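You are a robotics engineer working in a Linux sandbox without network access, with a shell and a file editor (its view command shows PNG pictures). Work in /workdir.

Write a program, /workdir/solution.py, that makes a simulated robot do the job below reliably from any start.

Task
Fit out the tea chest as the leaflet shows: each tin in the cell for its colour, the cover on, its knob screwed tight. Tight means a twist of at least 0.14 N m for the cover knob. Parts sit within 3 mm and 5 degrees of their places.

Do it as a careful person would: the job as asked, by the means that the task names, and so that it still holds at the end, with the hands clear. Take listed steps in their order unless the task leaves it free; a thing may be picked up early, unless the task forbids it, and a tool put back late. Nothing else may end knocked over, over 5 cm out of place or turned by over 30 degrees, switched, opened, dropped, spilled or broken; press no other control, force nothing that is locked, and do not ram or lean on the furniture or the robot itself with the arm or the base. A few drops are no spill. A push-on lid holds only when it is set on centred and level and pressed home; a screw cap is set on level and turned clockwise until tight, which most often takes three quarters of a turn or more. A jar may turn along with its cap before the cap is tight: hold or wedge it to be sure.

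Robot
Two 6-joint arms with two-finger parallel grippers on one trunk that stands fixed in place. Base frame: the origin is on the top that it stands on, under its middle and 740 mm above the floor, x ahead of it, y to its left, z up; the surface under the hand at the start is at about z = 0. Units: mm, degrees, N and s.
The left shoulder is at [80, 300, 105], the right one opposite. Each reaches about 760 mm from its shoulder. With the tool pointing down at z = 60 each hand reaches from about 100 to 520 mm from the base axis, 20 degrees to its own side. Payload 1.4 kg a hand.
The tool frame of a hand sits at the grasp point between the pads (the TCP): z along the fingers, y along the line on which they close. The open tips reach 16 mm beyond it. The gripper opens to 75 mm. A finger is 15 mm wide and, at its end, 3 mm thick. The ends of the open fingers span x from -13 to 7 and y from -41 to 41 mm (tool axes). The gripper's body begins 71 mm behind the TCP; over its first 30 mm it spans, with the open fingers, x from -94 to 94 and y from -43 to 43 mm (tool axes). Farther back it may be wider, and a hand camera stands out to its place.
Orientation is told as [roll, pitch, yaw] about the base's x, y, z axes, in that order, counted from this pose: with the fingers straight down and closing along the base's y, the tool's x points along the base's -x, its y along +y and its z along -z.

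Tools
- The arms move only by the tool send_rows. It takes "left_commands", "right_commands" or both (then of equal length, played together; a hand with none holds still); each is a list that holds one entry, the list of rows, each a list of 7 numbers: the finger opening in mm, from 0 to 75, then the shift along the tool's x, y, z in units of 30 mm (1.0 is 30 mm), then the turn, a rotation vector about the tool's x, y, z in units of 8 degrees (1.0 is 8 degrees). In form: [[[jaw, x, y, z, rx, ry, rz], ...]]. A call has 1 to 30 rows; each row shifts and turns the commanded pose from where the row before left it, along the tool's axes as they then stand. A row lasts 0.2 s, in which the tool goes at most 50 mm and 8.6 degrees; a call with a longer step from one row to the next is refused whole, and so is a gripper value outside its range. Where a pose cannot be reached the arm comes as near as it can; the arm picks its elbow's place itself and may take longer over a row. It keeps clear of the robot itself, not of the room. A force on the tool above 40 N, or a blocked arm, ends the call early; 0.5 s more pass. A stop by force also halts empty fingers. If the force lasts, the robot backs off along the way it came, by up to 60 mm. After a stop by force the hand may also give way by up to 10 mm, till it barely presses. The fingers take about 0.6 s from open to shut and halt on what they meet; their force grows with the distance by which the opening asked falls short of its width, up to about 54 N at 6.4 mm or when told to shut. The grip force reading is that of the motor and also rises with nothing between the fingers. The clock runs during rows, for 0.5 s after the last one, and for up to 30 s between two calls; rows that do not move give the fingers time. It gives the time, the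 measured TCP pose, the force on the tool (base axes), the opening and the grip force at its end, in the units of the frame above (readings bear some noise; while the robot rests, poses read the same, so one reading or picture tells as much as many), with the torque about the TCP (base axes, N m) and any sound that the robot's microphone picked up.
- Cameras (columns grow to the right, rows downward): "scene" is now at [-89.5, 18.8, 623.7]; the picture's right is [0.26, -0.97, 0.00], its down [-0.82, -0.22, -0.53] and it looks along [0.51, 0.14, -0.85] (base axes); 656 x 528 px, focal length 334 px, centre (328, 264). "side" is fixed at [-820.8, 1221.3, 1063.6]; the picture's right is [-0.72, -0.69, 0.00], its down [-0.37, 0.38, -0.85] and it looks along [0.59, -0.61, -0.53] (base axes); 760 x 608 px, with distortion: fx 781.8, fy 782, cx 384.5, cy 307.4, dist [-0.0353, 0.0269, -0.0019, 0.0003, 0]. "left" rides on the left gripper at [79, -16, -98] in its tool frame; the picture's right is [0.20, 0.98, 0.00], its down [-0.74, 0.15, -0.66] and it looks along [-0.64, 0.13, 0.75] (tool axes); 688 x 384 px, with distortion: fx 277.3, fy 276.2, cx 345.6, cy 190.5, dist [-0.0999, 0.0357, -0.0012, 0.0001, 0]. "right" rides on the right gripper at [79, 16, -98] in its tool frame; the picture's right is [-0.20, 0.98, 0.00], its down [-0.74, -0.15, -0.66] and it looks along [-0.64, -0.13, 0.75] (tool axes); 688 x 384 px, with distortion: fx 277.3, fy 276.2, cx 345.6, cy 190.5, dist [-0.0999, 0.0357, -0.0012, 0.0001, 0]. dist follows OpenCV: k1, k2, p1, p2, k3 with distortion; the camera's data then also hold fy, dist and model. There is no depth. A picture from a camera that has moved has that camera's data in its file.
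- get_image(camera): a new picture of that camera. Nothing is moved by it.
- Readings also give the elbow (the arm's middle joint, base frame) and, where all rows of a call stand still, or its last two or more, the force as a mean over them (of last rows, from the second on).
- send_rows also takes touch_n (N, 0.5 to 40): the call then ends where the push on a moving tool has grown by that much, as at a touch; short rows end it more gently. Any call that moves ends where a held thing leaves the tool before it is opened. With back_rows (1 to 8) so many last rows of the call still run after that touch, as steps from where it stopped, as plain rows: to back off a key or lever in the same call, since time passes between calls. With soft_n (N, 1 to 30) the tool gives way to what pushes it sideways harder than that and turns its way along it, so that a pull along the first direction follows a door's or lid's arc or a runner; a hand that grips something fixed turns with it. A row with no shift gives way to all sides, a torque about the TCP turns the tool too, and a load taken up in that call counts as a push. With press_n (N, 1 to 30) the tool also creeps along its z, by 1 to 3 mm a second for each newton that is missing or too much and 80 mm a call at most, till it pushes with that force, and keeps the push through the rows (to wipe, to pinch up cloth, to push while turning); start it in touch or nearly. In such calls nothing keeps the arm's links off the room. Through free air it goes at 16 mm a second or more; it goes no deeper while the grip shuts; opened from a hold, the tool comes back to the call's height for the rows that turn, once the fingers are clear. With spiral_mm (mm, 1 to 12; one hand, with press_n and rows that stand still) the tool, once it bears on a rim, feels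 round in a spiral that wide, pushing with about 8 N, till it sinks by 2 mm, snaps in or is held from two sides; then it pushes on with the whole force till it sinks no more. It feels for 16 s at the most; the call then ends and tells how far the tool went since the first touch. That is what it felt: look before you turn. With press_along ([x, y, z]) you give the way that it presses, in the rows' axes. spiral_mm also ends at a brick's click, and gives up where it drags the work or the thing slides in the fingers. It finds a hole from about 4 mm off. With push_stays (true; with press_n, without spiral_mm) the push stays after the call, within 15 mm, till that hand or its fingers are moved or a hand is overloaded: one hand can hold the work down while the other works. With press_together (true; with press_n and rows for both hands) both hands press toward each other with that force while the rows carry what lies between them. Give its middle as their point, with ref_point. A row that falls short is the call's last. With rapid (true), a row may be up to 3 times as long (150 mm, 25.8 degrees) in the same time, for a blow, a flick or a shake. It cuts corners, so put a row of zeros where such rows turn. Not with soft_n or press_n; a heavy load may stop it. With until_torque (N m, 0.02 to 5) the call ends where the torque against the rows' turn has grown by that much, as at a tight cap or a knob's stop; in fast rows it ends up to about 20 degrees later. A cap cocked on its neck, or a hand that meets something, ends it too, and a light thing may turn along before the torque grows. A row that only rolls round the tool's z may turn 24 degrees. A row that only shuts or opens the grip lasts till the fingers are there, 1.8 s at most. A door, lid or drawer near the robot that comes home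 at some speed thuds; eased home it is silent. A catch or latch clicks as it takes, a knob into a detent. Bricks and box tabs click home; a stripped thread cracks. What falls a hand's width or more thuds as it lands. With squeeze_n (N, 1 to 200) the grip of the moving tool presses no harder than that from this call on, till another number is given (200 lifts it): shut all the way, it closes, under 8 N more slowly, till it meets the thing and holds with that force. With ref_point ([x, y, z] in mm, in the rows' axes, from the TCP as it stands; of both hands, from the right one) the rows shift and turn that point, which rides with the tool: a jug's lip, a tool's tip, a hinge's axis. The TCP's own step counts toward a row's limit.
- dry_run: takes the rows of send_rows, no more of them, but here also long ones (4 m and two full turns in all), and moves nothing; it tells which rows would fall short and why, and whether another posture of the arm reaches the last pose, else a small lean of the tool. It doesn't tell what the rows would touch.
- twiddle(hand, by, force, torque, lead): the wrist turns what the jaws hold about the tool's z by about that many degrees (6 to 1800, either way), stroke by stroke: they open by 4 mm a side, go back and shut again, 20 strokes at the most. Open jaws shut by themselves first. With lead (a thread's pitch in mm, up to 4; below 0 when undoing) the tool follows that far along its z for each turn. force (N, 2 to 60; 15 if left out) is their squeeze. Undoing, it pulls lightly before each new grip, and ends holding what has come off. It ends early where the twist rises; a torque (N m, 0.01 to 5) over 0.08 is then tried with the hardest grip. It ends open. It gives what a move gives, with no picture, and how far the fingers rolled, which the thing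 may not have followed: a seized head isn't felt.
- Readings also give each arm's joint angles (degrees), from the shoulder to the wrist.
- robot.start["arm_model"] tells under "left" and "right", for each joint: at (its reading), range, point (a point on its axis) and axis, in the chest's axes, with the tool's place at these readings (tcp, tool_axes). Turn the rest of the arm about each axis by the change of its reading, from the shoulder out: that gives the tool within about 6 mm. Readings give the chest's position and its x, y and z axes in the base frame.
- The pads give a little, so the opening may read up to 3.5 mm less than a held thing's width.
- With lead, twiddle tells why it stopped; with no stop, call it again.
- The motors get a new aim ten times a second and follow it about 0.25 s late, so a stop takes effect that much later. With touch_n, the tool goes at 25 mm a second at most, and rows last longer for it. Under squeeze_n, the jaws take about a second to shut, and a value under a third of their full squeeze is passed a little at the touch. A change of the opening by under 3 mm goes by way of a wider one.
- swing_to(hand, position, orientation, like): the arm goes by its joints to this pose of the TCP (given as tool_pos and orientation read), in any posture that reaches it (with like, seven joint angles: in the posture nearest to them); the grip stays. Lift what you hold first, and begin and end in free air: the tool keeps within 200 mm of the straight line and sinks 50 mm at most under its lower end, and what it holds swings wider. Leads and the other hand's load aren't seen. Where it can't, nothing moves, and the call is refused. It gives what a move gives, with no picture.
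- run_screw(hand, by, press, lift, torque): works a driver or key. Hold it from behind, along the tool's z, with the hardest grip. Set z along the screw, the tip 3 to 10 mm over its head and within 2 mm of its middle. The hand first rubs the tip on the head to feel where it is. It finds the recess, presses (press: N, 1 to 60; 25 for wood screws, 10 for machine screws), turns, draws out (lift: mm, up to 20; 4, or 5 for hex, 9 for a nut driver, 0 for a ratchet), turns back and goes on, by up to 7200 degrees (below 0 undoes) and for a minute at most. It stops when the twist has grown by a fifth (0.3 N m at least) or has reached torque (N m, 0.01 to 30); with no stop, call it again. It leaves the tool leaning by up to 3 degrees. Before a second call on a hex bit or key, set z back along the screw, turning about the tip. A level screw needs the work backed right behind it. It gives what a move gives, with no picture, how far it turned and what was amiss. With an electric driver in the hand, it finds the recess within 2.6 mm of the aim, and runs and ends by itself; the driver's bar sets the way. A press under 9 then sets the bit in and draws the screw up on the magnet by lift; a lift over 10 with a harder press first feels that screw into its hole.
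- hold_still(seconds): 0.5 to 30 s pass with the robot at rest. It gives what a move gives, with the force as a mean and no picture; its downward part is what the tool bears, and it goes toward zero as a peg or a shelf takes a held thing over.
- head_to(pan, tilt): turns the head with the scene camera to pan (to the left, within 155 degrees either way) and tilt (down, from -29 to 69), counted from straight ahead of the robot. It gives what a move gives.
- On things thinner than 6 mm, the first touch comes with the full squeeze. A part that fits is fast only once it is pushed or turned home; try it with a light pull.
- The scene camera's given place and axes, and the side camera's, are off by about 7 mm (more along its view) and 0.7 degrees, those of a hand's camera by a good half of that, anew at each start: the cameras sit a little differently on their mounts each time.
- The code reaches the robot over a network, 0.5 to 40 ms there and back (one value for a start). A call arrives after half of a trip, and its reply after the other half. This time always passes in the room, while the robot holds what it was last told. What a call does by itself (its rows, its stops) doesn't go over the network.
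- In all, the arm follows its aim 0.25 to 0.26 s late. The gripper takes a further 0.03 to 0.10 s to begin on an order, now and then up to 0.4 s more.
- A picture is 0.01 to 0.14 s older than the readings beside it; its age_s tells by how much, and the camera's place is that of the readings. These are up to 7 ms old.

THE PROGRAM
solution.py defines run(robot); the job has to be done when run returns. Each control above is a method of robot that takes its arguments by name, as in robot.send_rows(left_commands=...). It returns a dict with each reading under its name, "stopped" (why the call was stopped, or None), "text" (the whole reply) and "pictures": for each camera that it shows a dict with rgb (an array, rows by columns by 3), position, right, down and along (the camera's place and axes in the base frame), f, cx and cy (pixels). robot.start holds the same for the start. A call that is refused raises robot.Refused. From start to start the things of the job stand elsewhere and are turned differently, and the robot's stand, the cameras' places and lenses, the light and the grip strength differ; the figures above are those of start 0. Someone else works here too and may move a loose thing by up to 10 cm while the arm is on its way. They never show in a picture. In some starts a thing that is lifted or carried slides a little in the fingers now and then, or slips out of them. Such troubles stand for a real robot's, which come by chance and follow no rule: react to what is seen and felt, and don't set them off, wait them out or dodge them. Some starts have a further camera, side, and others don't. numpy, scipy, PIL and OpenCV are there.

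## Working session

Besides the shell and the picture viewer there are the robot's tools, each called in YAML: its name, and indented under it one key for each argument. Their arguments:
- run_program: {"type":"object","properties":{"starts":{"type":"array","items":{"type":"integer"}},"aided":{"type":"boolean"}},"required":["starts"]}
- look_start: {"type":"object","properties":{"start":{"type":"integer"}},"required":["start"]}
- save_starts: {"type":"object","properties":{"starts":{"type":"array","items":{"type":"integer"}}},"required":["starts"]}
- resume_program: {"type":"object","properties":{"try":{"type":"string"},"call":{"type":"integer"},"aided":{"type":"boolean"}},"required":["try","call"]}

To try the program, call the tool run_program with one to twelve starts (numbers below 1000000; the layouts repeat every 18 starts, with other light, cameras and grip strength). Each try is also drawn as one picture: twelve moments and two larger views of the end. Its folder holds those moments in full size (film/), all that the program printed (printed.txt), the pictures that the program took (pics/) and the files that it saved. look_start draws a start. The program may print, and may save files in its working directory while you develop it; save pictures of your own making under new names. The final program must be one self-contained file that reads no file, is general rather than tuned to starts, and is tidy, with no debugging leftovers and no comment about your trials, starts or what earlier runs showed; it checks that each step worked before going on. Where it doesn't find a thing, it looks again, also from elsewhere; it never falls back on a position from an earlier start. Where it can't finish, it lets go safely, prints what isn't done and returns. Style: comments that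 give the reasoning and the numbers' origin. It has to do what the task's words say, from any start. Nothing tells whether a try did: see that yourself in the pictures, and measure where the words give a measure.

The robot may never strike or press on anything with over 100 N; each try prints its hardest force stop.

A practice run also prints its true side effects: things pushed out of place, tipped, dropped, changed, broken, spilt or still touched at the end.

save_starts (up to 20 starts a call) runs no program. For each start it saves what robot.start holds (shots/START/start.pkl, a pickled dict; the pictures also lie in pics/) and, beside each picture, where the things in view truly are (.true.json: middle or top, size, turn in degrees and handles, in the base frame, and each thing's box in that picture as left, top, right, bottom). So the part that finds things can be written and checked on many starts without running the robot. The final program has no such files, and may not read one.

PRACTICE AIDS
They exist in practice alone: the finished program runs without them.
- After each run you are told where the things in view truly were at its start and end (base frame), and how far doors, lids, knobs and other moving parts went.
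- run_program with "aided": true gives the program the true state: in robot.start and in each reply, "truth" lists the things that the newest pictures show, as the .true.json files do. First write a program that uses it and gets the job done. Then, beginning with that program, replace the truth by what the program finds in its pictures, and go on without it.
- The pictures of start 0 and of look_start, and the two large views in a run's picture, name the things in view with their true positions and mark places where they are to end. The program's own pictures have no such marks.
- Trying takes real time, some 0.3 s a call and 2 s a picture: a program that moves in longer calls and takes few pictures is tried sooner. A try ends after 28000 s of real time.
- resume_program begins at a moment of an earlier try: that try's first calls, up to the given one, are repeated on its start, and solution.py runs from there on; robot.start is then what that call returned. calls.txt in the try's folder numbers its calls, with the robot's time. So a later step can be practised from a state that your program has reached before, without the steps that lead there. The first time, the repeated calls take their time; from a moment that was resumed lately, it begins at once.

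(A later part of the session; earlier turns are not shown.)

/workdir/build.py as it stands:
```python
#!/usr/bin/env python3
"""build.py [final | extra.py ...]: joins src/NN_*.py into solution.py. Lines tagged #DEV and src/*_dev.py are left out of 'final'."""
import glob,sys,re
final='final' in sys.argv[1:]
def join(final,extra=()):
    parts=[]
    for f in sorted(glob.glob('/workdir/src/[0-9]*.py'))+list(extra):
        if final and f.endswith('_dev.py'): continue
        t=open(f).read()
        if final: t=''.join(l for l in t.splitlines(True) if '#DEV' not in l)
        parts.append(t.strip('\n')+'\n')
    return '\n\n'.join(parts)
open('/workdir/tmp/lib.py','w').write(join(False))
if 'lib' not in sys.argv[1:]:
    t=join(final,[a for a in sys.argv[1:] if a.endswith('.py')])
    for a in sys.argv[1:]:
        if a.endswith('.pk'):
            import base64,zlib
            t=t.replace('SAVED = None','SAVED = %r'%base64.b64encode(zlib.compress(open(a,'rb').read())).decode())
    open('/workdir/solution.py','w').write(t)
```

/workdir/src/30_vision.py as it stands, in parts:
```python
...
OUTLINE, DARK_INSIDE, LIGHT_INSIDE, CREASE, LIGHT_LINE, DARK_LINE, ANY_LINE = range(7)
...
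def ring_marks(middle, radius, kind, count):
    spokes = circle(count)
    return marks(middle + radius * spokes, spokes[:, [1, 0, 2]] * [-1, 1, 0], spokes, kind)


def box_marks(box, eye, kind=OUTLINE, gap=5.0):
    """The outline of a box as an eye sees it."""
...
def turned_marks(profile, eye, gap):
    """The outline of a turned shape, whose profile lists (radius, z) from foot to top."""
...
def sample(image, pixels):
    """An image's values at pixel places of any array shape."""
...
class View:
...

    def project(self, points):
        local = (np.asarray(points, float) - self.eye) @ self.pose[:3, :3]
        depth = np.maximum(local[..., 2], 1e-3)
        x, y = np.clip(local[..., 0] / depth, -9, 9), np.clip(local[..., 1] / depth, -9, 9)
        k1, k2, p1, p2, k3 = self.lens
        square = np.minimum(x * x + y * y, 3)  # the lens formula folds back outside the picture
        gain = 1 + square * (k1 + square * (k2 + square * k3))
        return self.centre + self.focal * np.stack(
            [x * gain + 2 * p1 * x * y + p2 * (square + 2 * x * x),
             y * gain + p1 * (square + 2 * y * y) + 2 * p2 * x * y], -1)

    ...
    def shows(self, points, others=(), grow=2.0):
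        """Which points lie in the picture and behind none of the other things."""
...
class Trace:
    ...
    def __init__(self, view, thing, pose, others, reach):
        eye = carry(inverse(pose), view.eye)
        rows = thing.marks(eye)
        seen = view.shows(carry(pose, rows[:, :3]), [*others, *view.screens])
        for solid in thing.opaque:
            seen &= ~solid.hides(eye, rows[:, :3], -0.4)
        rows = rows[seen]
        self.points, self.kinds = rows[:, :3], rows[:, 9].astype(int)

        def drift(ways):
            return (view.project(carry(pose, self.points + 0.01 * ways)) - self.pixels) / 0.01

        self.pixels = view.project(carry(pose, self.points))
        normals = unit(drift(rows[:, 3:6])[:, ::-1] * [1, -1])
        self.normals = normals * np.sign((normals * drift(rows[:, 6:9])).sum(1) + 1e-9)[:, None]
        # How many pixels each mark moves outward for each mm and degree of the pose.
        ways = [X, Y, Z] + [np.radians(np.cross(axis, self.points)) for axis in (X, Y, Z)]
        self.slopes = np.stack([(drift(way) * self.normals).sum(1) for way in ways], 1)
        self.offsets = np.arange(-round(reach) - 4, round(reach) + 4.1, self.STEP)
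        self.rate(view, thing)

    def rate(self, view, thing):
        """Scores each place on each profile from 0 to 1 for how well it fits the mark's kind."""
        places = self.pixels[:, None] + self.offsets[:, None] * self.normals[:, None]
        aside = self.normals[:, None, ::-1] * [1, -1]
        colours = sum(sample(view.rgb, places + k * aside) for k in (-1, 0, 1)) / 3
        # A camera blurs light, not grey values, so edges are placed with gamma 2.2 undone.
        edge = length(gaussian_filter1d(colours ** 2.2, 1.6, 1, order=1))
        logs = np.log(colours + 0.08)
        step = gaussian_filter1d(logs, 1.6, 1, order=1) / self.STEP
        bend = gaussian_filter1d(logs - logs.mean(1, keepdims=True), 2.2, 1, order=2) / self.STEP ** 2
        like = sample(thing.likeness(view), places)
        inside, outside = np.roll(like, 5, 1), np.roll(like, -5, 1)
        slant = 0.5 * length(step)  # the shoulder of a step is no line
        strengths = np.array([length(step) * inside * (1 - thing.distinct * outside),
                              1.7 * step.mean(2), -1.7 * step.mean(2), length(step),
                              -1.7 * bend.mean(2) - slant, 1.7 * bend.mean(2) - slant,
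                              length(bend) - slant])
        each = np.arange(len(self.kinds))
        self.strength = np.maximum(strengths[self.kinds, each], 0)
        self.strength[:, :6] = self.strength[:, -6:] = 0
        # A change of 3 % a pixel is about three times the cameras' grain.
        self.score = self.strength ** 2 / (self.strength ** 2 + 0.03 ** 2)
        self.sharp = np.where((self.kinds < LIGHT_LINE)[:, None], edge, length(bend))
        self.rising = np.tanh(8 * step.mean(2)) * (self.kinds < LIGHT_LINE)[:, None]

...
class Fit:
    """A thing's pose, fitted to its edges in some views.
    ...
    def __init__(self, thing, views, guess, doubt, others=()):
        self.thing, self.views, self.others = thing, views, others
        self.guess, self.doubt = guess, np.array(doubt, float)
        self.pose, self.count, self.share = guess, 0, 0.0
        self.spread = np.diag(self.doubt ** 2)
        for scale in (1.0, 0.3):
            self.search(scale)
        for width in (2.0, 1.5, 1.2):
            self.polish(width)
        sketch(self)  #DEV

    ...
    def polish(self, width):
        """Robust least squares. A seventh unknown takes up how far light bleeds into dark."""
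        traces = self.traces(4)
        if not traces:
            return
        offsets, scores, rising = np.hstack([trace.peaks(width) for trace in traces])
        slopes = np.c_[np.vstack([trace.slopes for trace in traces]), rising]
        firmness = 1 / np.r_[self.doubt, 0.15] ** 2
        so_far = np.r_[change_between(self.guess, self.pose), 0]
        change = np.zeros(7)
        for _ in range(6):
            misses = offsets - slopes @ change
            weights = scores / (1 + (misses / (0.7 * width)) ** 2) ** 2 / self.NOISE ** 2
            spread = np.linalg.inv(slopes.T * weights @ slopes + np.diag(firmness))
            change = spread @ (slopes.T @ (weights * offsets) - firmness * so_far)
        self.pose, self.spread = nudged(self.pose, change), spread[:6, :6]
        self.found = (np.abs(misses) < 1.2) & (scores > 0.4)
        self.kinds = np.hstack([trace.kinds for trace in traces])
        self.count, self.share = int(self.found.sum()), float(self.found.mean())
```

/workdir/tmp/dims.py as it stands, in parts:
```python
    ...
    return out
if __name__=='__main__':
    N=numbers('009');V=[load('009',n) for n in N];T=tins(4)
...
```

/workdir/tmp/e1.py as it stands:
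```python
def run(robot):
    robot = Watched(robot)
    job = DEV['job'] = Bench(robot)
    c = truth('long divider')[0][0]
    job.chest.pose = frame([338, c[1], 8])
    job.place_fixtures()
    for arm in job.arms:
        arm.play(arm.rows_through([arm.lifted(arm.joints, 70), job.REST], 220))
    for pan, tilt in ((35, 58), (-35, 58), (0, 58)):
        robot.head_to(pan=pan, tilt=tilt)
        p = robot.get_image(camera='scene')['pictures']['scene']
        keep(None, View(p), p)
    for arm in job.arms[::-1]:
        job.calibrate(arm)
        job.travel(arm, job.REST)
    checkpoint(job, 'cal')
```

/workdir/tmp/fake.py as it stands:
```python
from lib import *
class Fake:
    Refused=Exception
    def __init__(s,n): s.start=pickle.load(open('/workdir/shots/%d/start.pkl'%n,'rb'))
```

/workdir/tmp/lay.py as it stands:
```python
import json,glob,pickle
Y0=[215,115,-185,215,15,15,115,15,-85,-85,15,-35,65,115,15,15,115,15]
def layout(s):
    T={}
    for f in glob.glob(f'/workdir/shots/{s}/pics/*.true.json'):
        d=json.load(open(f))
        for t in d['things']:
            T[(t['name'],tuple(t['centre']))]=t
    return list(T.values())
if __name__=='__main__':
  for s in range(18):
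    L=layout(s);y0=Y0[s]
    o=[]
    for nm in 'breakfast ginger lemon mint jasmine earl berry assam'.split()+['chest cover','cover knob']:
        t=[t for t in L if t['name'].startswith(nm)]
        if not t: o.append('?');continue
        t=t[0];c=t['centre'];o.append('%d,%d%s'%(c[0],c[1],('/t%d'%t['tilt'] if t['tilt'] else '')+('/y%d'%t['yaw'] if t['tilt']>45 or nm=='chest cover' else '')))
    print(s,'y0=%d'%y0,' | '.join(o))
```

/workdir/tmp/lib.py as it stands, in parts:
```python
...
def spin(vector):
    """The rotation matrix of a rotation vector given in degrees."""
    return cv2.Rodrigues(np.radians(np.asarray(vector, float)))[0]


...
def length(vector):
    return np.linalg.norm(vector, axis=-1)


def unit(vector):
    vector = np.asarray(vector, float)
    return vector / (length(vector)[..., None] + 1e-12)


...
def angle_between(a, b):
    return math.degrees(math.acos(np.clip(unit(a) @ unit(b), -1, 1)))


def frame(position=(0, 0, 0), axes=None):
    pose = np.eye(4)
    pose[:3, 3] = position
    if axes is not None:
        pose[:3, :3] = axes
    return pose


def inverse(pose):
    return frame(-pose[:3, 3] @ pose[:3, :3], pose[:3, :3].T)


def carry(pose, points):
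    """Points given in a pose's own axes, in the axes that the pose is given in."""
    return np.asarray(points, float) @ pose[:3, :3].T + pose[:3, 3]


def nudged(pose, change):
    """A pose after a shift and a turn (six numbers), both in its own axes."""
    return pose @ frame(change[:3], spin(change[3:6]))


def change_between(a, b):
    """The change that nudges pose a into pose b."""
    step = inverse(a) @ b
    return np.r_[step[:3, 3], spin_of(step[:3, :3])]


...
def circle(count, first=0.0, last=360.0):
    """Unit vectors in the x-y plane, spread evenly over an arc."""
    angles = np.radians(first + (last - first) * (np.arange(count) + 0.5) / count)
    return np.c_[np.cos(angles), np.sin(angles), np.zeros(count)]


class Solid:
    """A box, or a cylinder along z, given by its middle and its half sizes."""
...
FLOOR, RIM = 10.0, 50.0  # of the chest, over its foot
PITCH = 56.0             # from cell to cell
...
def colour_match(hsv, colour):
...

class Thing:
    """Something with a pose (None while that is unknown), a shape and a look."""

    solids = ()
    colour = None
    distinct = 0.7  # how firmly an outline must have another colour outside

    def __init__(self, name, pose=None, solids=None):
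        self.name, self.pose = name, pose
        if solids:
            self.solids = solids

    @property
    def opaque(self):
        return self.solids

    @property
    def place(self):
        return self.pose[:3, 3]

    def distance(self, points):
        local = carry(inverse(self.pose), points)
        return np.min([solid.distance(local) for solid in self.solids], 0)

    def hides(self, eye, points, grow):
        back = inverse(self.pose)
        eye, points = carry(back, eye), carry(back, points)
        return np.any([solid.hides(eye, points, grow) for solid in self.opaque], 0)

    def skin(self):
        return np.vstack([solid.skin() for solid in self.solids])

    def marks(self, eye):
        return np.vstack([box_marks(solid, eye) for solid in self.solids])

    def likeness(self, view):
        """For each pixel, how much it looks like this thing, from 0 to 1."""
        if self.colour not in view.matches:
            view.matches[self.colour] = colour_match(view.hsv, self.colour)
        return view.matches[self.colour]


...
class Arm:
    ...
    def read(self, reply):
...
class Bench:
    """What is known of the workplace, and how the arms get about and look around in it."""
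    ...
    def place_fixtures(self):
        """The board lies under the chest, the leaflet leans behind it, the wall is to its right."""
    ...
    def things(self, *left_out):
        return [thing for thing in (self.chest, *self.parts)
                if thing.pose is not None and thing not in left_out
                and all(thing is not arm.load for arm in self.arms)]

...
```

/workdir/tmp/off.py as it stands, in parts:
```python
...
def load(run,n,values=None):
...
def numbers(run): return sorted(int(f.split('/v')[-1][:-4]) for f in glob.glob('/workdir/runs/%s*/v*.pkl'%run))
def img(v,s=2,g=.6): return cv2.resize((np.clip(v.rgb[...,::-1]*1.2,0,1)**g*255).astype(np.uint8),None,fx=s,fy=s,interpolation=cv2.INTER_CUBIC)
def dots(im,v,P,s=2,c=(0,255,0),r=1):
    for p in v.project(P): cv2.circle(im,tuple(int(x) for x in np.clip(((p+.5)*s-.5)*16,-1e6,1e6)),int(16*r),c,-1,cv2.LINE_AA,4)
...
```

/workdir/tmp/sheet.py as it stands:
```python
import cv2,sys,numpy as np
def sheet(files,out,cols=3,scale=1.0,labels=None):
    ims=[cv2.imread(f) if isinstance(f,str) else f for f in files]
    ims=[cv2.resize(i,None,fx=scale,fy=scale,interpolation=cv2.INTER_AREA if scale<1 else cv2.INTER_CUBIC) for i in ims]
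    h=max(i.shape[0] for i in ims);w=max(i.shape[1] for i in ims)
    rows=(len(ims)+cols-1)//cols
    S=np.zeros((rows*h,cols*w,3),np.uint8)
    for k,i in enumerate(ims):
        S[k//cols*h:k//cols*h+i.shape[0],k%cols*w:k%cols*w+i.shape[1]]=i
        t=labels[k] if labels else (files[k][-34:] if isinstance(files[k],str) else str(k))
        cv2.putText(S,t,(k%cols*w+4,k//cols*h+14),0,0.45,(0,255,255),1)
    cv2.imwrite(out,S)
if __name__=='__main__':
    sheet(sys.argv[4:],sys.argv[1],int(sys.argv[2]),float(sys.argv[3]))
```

View /workdir/tmp/a.png

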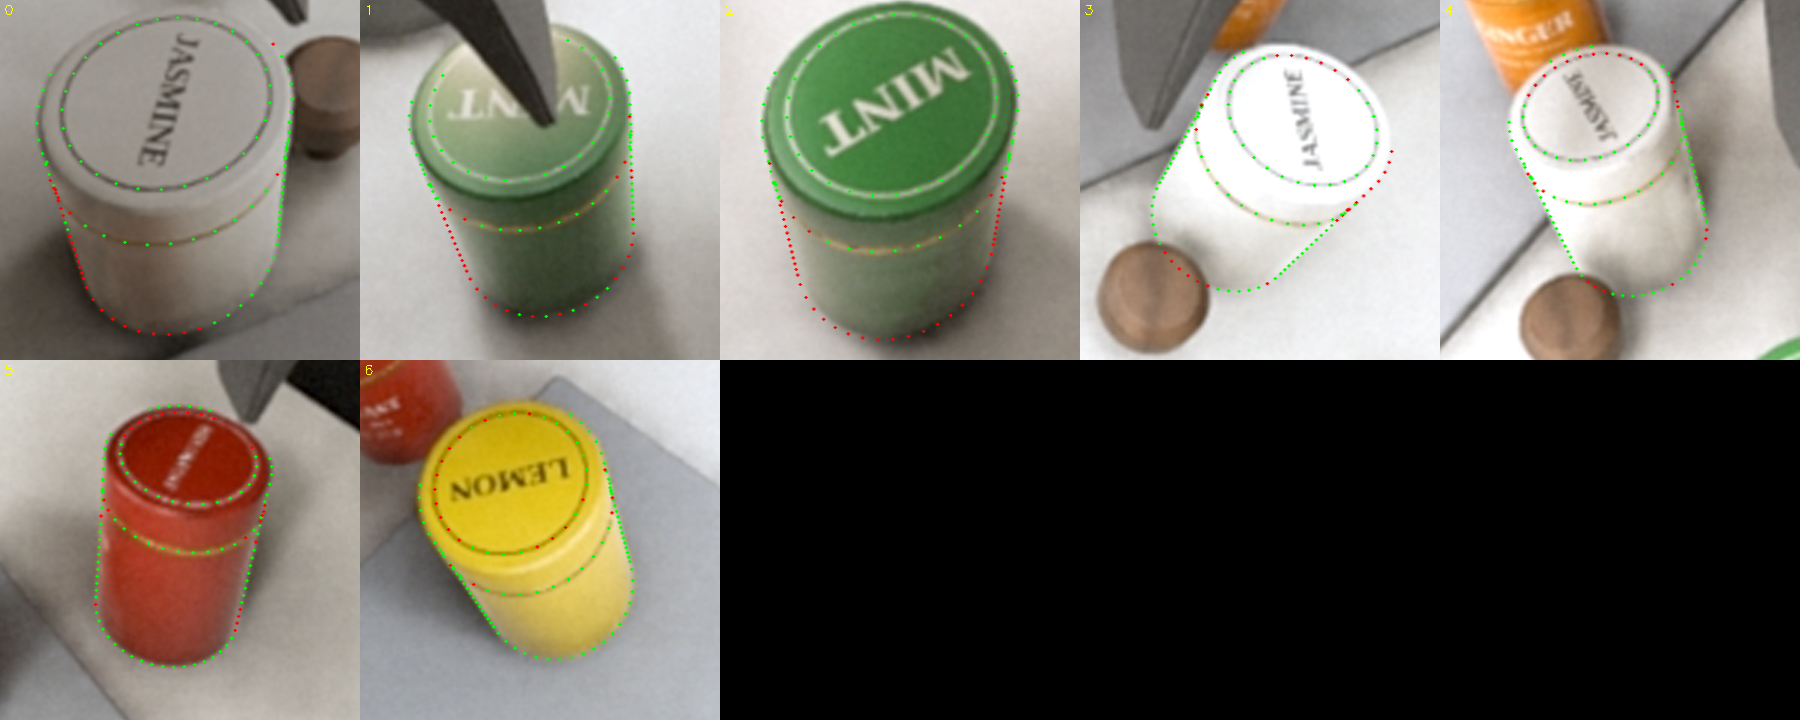

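View /workdir/tmp/b.png

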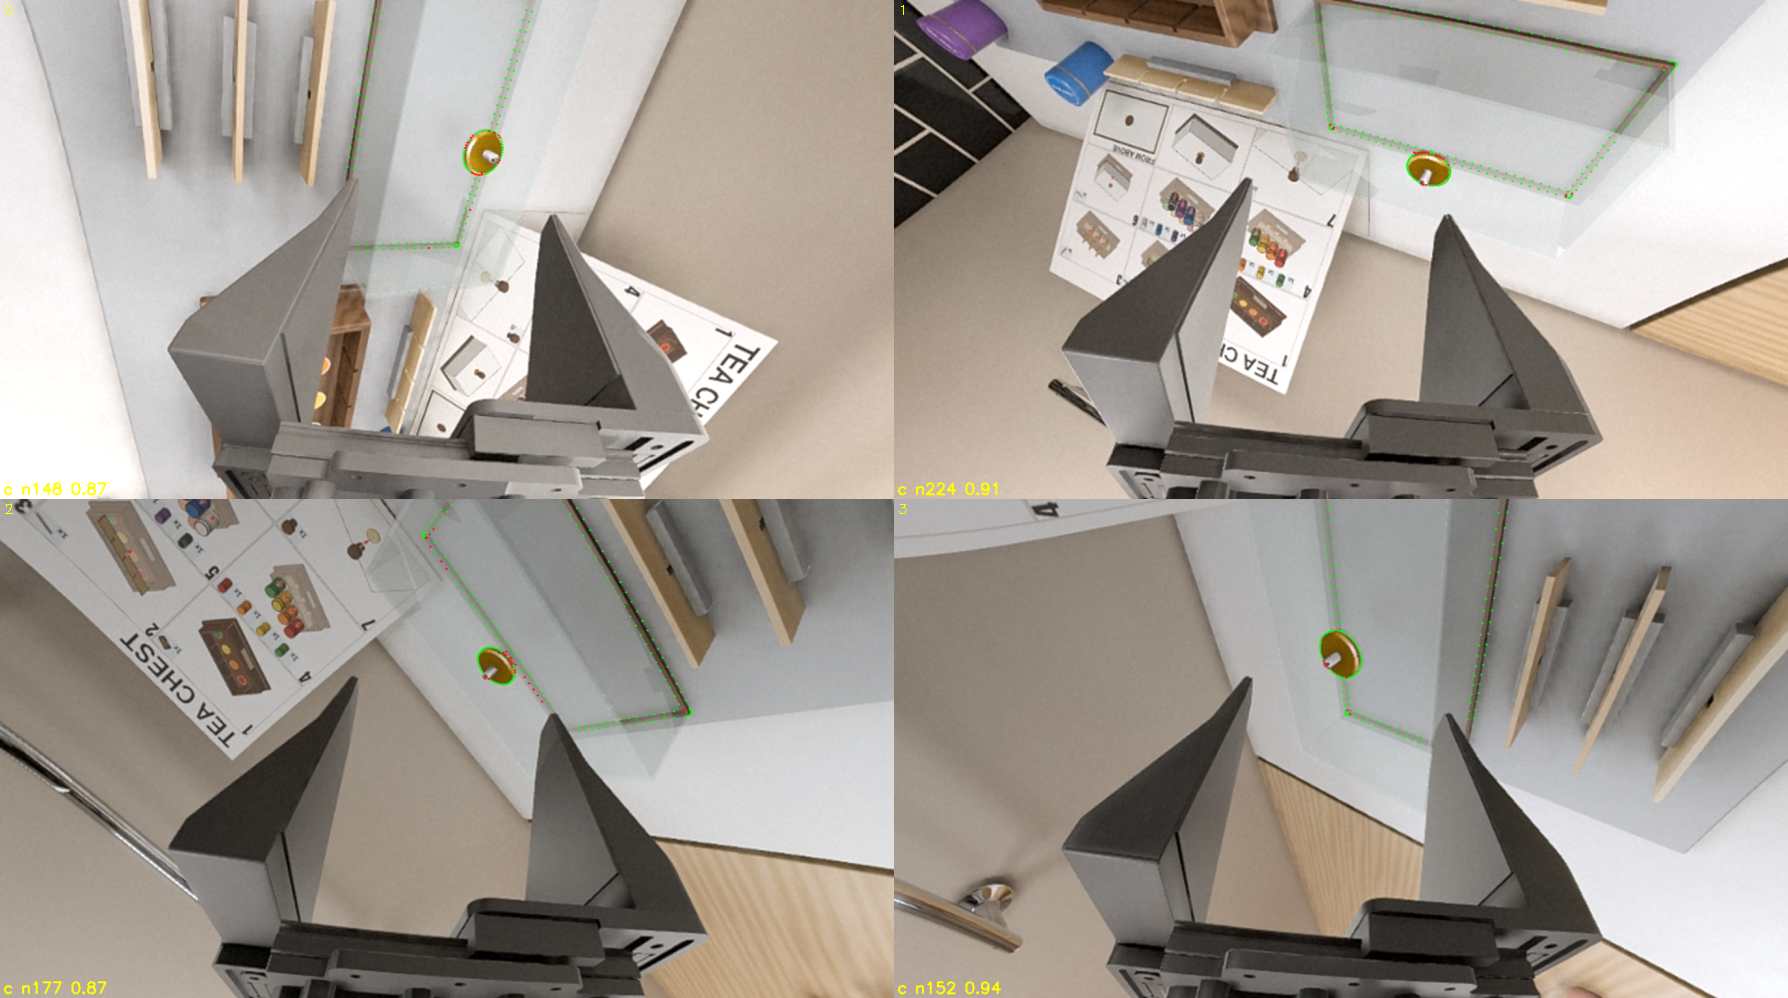

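```bash
cd /workdir && cat > ed.py <<'E'
"""tiny edit helper: sub(file, old, new) / cut(file, start, end, new)"""
def _p(f):
    import glob
    return glob.glob('/workdir/src/%s*'%f)[0]
def sub(f,old,new,n=1):
    t=open(_p(f)).read();assert t.count(old)>=1 and (n==0 or t.count(old)==n),(f,t.count(old),old[:60]);open(_p(f),'w').write(t.replace(old,new))
def cut(f,start,end,new):
    t=open(_p(f)).read();assert t.count(start)==1,(f,t.count(start),start);a=t.index(start);b=t.index(end,a+1) if end else len(t);open(_p(f),'w').write(t[:a]+new+t[b:])
def add(f,new): open(_p(f),'a').write(new)
E
python3 - <<'E'
from ed import *
sub('30','length(step) * inside * (1 - thing.distinct * outside)','length(step) * (0.3 + 0.7 * inside) * (1 - thing.distinct * outside)')
sub('30','''        eye = carry(inverse(pose), view.eye)
        rows = thing.marks(eye)
        seen = view.shows(carry(pose, rows[:, :3]), [*others, *view.screens])
        for solid in thing.opaque:
            seen &= ~solid.hides(eye, rows[:, :3], -0.4)
        rows = rows[seen]
''','''        rows = thing.facing_marks(carry(inverse(pose), view.eye))
        seen = view.shows(carry(pose, rows[:, :3]), [*others, *view.screens])
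        rows, self.exposed = rows[seen], seen.mean()
''')
sub('30','''    def project(self, points):''','''    @functools.cached_property
    def grain(self):
        """Each pixel's edge as a vector at twice its angle, so that both sides of a line
        add up and clutter cancels. Its length goes from 0 (plain) to 1 (a clear edge)."""
        logs = cv2.GaussianBlur(np.log(self.rgb + 0.08), (0, 0), 0.8)
        across, down = np.gradient(logs, axis=(1, 0))
        doubled = np.dstack([(across ** 2 - down ** 2).sum(2), 2 * (across * down).sum(2)])
        return cv2.GaussianBlur(doubled / (length(doubled)[..., None] + 0.025 ** 2), (0, 0), 1.2)

    def project(self, points):''')
sub('30','''        self.pose, self.count, self.share = guess, 0, 0.0
''','''        self.pose, self.count, self.share, self.exposed = guess, 0, 0.0, 0.0
''')
sub('30','''        self.kinds = np.hstack([trace.kinds for trace in traces])
''','''        self.kinds = np.hstack([trace.kinds for trace in traces])
        self.exposed = max(trace.exposed for trace in traces)
''')
add('30','''
    @functools.cached_property
    def merit(self):
        """From 0 to 1: how well both edges and colour bear the pose out."""
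        probes = carry(self.pose, self.thing.probes)
        likes = np.hstack([self.thing.probe(view, probes)[view.shows(probes, [*self.others, *view.screens])]
                           for view in self.views])
        colour = min(1, likes.mean() / 0.7) if len(likes) else 0.7
        return self.share * colour * min(1, self.exposed / 0.4)


def guesses_for(thing, view, places, count):
    """The likeliest few poses of a thing that rests at one of many places."""
    busy = cv2.GaussianBlur(length(view.grain), (0, 0), 8)
    found = []
    for rest in thing.rests():
        probes = carry(rest, thing.probes)
        kept = places[sample(busy, view.project(places + probes.mean(0))) > 0.1]
        colours = thing.probe(view, kept[:, None] + probes).mean(1)
        kept, colours = kept[colours > 0.35], colours[colours > 0.35]
        tiles = np.floor(kept[:, :2] / 90) @ [1, 100]  # within a tile, the thing looks alike
        for tile in np.unique(tiles):
            group, colour = kept[tiles == tile], colours[tiles == tile]
            pose = frame(group.mean(0)) @ rest
            rows = thing.facing_marks(carry(inverse(pose), view.eye))
            rows = rows[::1 + len(rows) // 60]
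            x, y = unit(view.project(carry(pose, rows[:, :3] + 0.1 * rows[:, 3:6]))
                        - view.project(carry(pose, rows[:, :3]))).T
            grain = sample(view.grain, view.project(group[:, None] + carry(rest, rows[:, :3])))
            worth = (grain * np.c_[y * y - x * x, -2 * x * y]).sum(2).mean(1) * colour
            found.append((worth.max(), frame(group[worth.argmax()]) @ rest))
    poses = []
    for _, pose in sorted(found, key=lambda entry: -entry[0]):
        if len(poses) < count and not any(thing.is_near(pose, other, 15, 25) for other in poses):
            poses.append(pose)
    return poses
''')
cut('40','class Thing:',None,'''class Thing:
    """Something with a pose (None while that is unknown), a shape and a look."""

    solids = ()
    colour = None
    probes = None   # points that should show in that colour
    distinct = 0.7  # how firmly an outline must have another colour outside

    def __init__(self, name, pose=None, solids=None):
        self.name, self.pose = name, pose
        if solids:
            self.solids = solids

    @property
    def opaque(self):
        return self.solids

    @property
    def place(self):
        return self.pose[:3, 3]

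    def distance(self, points):
        local = carry(inverse(self.pose), points)
        return np.min([solid.distance(local) for solid in self.solids], 0)

    def hides(self, eye, points, grow):
        back = inverse(self.pose)
        eye, points = carry(back, eye), carry(back, points)
        return np.any([solid.hides(eye, points, grow) for solid in self.opaque], 0)

    def skin(self):
        return np.vstack([solid.skin() for solid in self.solids])

    def marks(self, eye):
        return np.vstack([box_marks(solid, eye) for solid in self.solids])

    def facing_marks(self, eye):
        """The marks that the thing itself doesn't hide from an eye."""
        rows = self.marks(eye)
        for solid in self.opaque:
            rows = rows[~solid.hides(eye, rows[:, :3], -0.4)]
        return rows

    def likeness(self, view, colour=None):
        """For each pixel, how much it looks like this thing, from 0 to 1."""
        colour = colour or self.colour
        if colour not in view.matches:
            view.matches[colour] = colour_match(view.hsv, colour)
        return view.matches[colour]

    def probe(self, view, points):
        return sample(self.likeness(view), view.project(points))

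    def turn_between(self, a, b):
        """The angle between two poses; half a turn about z makes no difference."""
        return min(length(change_between(a, nudged(b, [0, 0, 0, 0, 0, half]))[3:]) for half in (0, 180))

    def is_near(self, a, b, shift, turn):
        return length(a[:3, 3] - b[:3, 3]) < shift and self.turn_between(a, b) < turn


# The teas and their colours in the leaflet's order, which is that of the chest's cells.
TEAS = {"breakfast": ((2, 15), (0.5, 1), (0.15, 1.2)), "ginger": ((22, 33), (0.62, 1), (0.25, 1.3)),
        "lemon": ((40, 54), (0.45, 1), (0.2, 1.3)), "mint": ((80, 140), (0.24, 1), (0.08, 0.9)),
        "jasmine": (None, (0, 0.18), (0.3, 1.4)), "earl grey": ((200, 228), (0.35, 1), (0.1, 1)),
        "berry": ((262, 305), (0.25, 1), (0.08, 0.9)), "assam": (None, (0, 0.35), (0.01, 0.22))}


class Chest(Thing):
    """Its origin is the middle of its foot; x points to the back row, y to the red end."""

    solids = (Solid((0, 0, 5), (72, 128, 5)),
              *[Solid((58.5 * s, 0, 30), (4.5, 119, 20)) for s in (1, -1)],
              *[Solid((0, 114.5 * s, 30), (63, 4.5, 20)) for s in (1, -1)])
    # Its edges are rounded, so it shows about a millimetre less at top and foot.
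    opaque = tuple(Solid(solid.middle, solid.half - Z) for solid in solids)
    colour = ((15, 35), (0.28, 0.9), (0.04, 0.55))
    probes = dots = np.array([[PITCH * row, PITCH * (1.5 - cell), FLOOR]
                              for row in (0.5, -0.5) for cell in range(4)])
    DOT_RADIUS = 15.7

    def rests(self):
        return [frame(axes=spin(yaw * Z)) for yaw in range(-30, 31, 5)]

    def probe(self, view, points):
        pixels = view.project(points)
        return np.stack([sample(self.likeness(view, colour), pixels[..., cell, :])
                         for cell, colour in enumerate(TEAS.values())], -1)

    def marks(self, eye):
        rows = [ring_marks(dot, self.DOT_RADIUS, LIGHT_INSIDE, 20) for dot in self.dots]
        walls = box_marks(Solid((0, 0, 30), (62.9, 118.9, 19.1)), eye)
        # Where the walls stand before the plinth, wood meets wood and shows no edge.
        walls = walls[~self.solids[0].hides(eye, eye + 3 * (walls[:, :3] - eye), 1.5)]
        return np.vstack(rows + [walls, box_marks(self.opaque[0], eye)])


class Divider(Thing):
    """Its origin is its middle; x runs along it, z is up when it stands in the chest."""

    colour = ((28, 42), (0.22, 0.62), (0.2, 1.0))
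    HALF_HEIGHT = 19.0

    def __init__(self, name, span):
        super().__init__(name, solids=[Solid((0, 0, 0), (span / 2, 2, self.HALF_HEIGHT))])
        self.half = span / 2
        self.probes = np.linspace((-self.half + 4, 0, 12), (self.half - 4, 0, 12), 8)

    def rests(self):
        return [frame(self.HALF_HEIGHT * Z, spin(yaw * Z)) for yaw in range(0, 180, 5)]

    def marks(self, eye):
        return box_marks(self.solids[0], eye, gap=3.0)


class Turned(Thing):
    """A round thing. Its origin is its middle; z points to its top."""

    profile = ()
    slants = (0, 90, 180)  # of its axis, in the ways that it can rest

    def skin(self):
        return np.vstack([radius * circle(12) + z * Z for radius, z in self.profile])

    def resting(self, slant, yaw):
        """Its pose on level ground at the origin."""
        angle = math.radians(slant)
        height = (np.array(self.profile) @ [math.sin(angle), -math.cos(angle)]).max()
        return frame(height * Z, spin(yaw * Z) @ spin(slant * Y))

    def rests(self):
        return [self.resting(slant, yaw) for slant in self.slants
                for yaw in range(0, 360, 20 if slant % 180 else 360)]

    def turn_between(self, a, b):
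        return angle_between(a[:3, 2], b[:3, 2])


class Tin(Turned):
    solids = (Solid((0, 0, 0), (24, 24, 35), is_round=True),)
    opaque = (Solid((0, 0, 0), (23.5, 23.5, 34), is_round=True),)
    profile = ((22.6, -35), (23.9, -33.7), (23.9, 33.8), (22.7, 35))
    probes = np.vstack([16 * circle(3, z, z + 360) + z * Z for z in (-27, 0, 27)])

    def __init__(self, tea):
        super().__init__(tea + " tin")
        self.colour, self.cell = TEAS[tea], list(TEAS).index(tea)
        if tea == "jasmine":
            self.distinct = 0.0  # white on white

    def marks(self, eye):
        """Its outline, the ring printed on its lid, and the gold band."""
        return np.vstack([turned_marks(self.profile, eye, 3.5), ring_marks(35 * Z, 19.5, ANY_LINE, 30),
                          ring_marks(20.8 * Z, 23.9, ANY_LINE, 36)])


class Knob(Turned):
    solids = (Solid((0, 0, 7), (15, 15, 9), is_round=True), Solid((0, 0, -9), (9, 9, 7), is_round=True))
    opaque = (Solid((0, 0, 7.5), (15, 15, 3.5), is_round=True),)
    profile = ((9, -16), (9, -14), (7, -4), (15, 4), (15, 11.5), (11.5, 16))
    colour = ((16, 32), (0.25, 0.75), (0.08, 0.7))
    probes = np.vstack([10 * circle(5) + 8 * Z, -8 * Z])

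    def marks(self, eye):
        return turned_marks(self.profile, eye, 2.0)


class Cover(Thing):
    """Its origin is the middle of its open underside; its axes are the chest's."""

    solids = (Solid((0, 0, 39.5), (67.5, 123.5, 39.5)), Solid((0, 0, 87), (8, 8, 8), is_round=True))
    opaque = (Solid((0, 0, 81), (15, 15, 1.5), is_round=True),)
    colour = ((34, 50), (0.45, 1), (0.2, 1.2))  # of the brass plate under the stud
    probes = 10 * circle(6) + 82 * Z
    PLATE = ((16, 79.1), (16, 81.6), (15, 82.6))
    STUD_TOP = 95.0
    # The brown edging round its foot is all that shows clearly of the clear box.
    EDGING = (*[Solid((65.8 * s, 0, 2.6), (1.9, 120, 1.95)) for s in (1, -1)],
              *[Solid((0, 121.7 * s, 2.6), (64, 1.9, 1.95)) for s in (1, -1)])

    def rests(self):
        return [frame(axes=spin(yaw * Z)) for yaw in range(0, 180, 4)]

    def marks(self, eye):
        rows = [box_marks(strip, eye, DARK_INSIDE, 8.0) for strip in self.EDGING]
        lengthwise = [row[np.abs(row[:, 3:6]) @ strip.half > 10] for row, strip in zip(rows, self.EDGING)]
        return np.vstack([turned_marks(self.PLATE, eye, 2.0)] + lengthwise)
''')
E
./build.py lib; cd tmp; cat > d1.py <<'E'
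from off import *
from fake import Fake
import sys
def parts(): return [Divider('long divider',227),Divider('short divider',115)]+[Tin(t) for t in TEAS if t not in('jasmine','assam')]+[Tin('assam'),Tin('jasmine'),Cover('chest cover'),Knob('cover knob')]
def tru(s,th): return [l for l in layout(s) if l['name'].startswith(th.name.replace(' tin',''))]
if __name__=='__main__':
  for s,y0 in((4,15),(0,215)):
    run='006_start%d'%s
    for n in numbers(run)[2:3]:
        job=Bench(Fake(s));v=load(run,n);v.screens+=job.mast
        G=np.mgrid[30:680:4,-800:800:4,8:9].reshape(3,-1).T*1.;G=G[v.shows(G+30*Z)]
        t=time.time();P=guesses_for(job.chest,v,G[::2],2);F=[Fit(job.chest,[v],p,[5,5,.1,.1,.1,3]) for p in P];print([(f.pose[:3,3],round(f.merit,2)) for f in F],time.time()-t)
        job.chest.pose=F[0].pose;job.place_fixtures();job.parts=parts()
        G[:,2]=8*(job.board.distance(G-4*Z)<0);G=G[abs(G[:,1]-y0)<580]
        for th in job.parts:
            t=time.time();oth=job.things(th)+[job.leaflet]
            g=G[np.min([o.distance(G+20*Z) for o in oth+v.screens],0)>5]
            P=guesses_for(th,v,g,4);t1=time.time()-t;F=sorted([Fit(th,[v],p,[3,3,2,4,4,3] if isinstance(th,Turned) else [3,3,1,1,1,3],oth) for p in P],key=lambda f:-f.merit)
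            print(th.name[:8],'%.1f %.1f'%(t1,time.time()-t),[('%.0f'%min(length(f.pose[:2,3]-l['centre'][:2]) for l in tru(s,th)),'t%.0f'%angle_between(f.pose[:3,2],Z),'%.2f'%f.merit) for f in F])
            if F and F[0].merit>.5: th.pose=F[0].pose
        im=img(v)
        for th in job.things(): dots(im,v,carry(th.pose,th.facing_marks(carry(inverse(th.pose),v.eye))[:,:3]))
        cv2.imwrite('s%d.png'%s,im[100:800])
  sheet(['s4.png','s0.png'],'a.png',1)
E
python3 d1.py | tr -d "',"
```

```text
[(array([306.  12.   8.]) 0.0) (array([290.  20.   8.]) 0.0)] 0.9129502773284912
long div 4.4 4.5 [(49 t0 0.00) (606 t0 0.00) (507 t0 0.00) (393 t0 0.00)]
short di 4.2 4.3 [(17 t0 0.00) (18 t0 0.00) (267 t0 0.00) (367 t0 0.00)]
breakfas 1.6 1.7 [(37 t180 0.00) (32 t0 0.00) (22 t90 0.00) (26 t90 0.00)]
ginger t 1.3 1.4 [(30 t180 0.00) (30 t0 0.00) (22 t90 0.00) (22 t90 0.00)]
lemon ti 1.3 1.4 [(34 t180 0.00) (34 t0 0.00) (24 t90 0.00) (24 t90 0.00)]
mint tin 1.3 1.4 [(23 t0 0.00) (23 t180 0.00) (17 t90 0.00) (17 t90 0.00)]
earl gre 1.4 1.6 [(29 t90 0.00) (45 t180 0.00) (45 t0 0.00) (33 t90 0.00)]
berry ti 1.5 1.6 [(46 t180 0.00) (28 t90 0.00) (46 t0 0.00) (32 t90 0.00)]
assam ti 3.3 3.5 [(36 t0 0.00) (36 t180 0.00) (27 t90 0.00) (27 t90 0.00)]
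jasmine  8.5 8.7 [(24 t0 0.00) (28 t180 0.00) (573 t90 0.00) (460 t90 0.00)]
chest co 3.8 3.9 [(44 t0 0.00) (357 t0 0.00) (681 t0 0.00) (357 t0 0.00)]
cover kn 3.6 3.7 [(29 t0 0.00) (21 t180 0.00) (231 t180 0.00) (226 t0 0.00)]
[(array([342. 220.   8.]) 0.0) (array([326. 228.   8.]) 0.0)] 0.7843942642211914
long div 2.2 2.3 [(9 t0 0.00) (8 t0 0.00) (69 t0 0.00) (47 t0 0.00)]
short di 2.3 2.4 [(591 t0 0.00) (583 t0 0.00) (274 t0 0.00) (378 t0 0.00)]
breakfas 1.2 1.3 [(7 t0 0.00) (7 t180 0.00) (4 t90 0.00) (4 t90 0.00)]
ginger t 1.1 1.1 []
lemon ti 1.2 1.3 [(4 t180 0.00) (4 t0 0.00) (11 t90 0.00) (6 t90 0.00)]
mint tin 1.1 1.2 [(11 t0 0.00) (9 t180 0.00) (21 t90 0.00) (17 t90 0.00)]
earl gre 1.2 1.3 [(6 t180 0.00) (6 t0 0.00) (16 t90 0.00) (16 t90 0.00)]
berry ti 1.2 1.3 [(8 t180 0.00) (8 t0 0.00) (16 t90 0.00) (16 t90 0.00)]
assam ti 2.8 2.9 [(9 t0 0.00) (9 t90 0.00) (515 t90 0.00) (9 t90 0.00)]
jasmine  7.6 7.7 [(480 t90 0.00) (180 t90 0.00) (550 t90 0.00) (428 t90 0.00)]
chest co 2.5 2.7 [(738 t0 0.00) (742 t0 0.00) (358 t0 0.00) (358 t0 0.00)]
cover kn 2.6 2.7 [(9 t0 0.00) (9 t90 0.00) (352 t0 0.00) (14 t90 0.00)]
```

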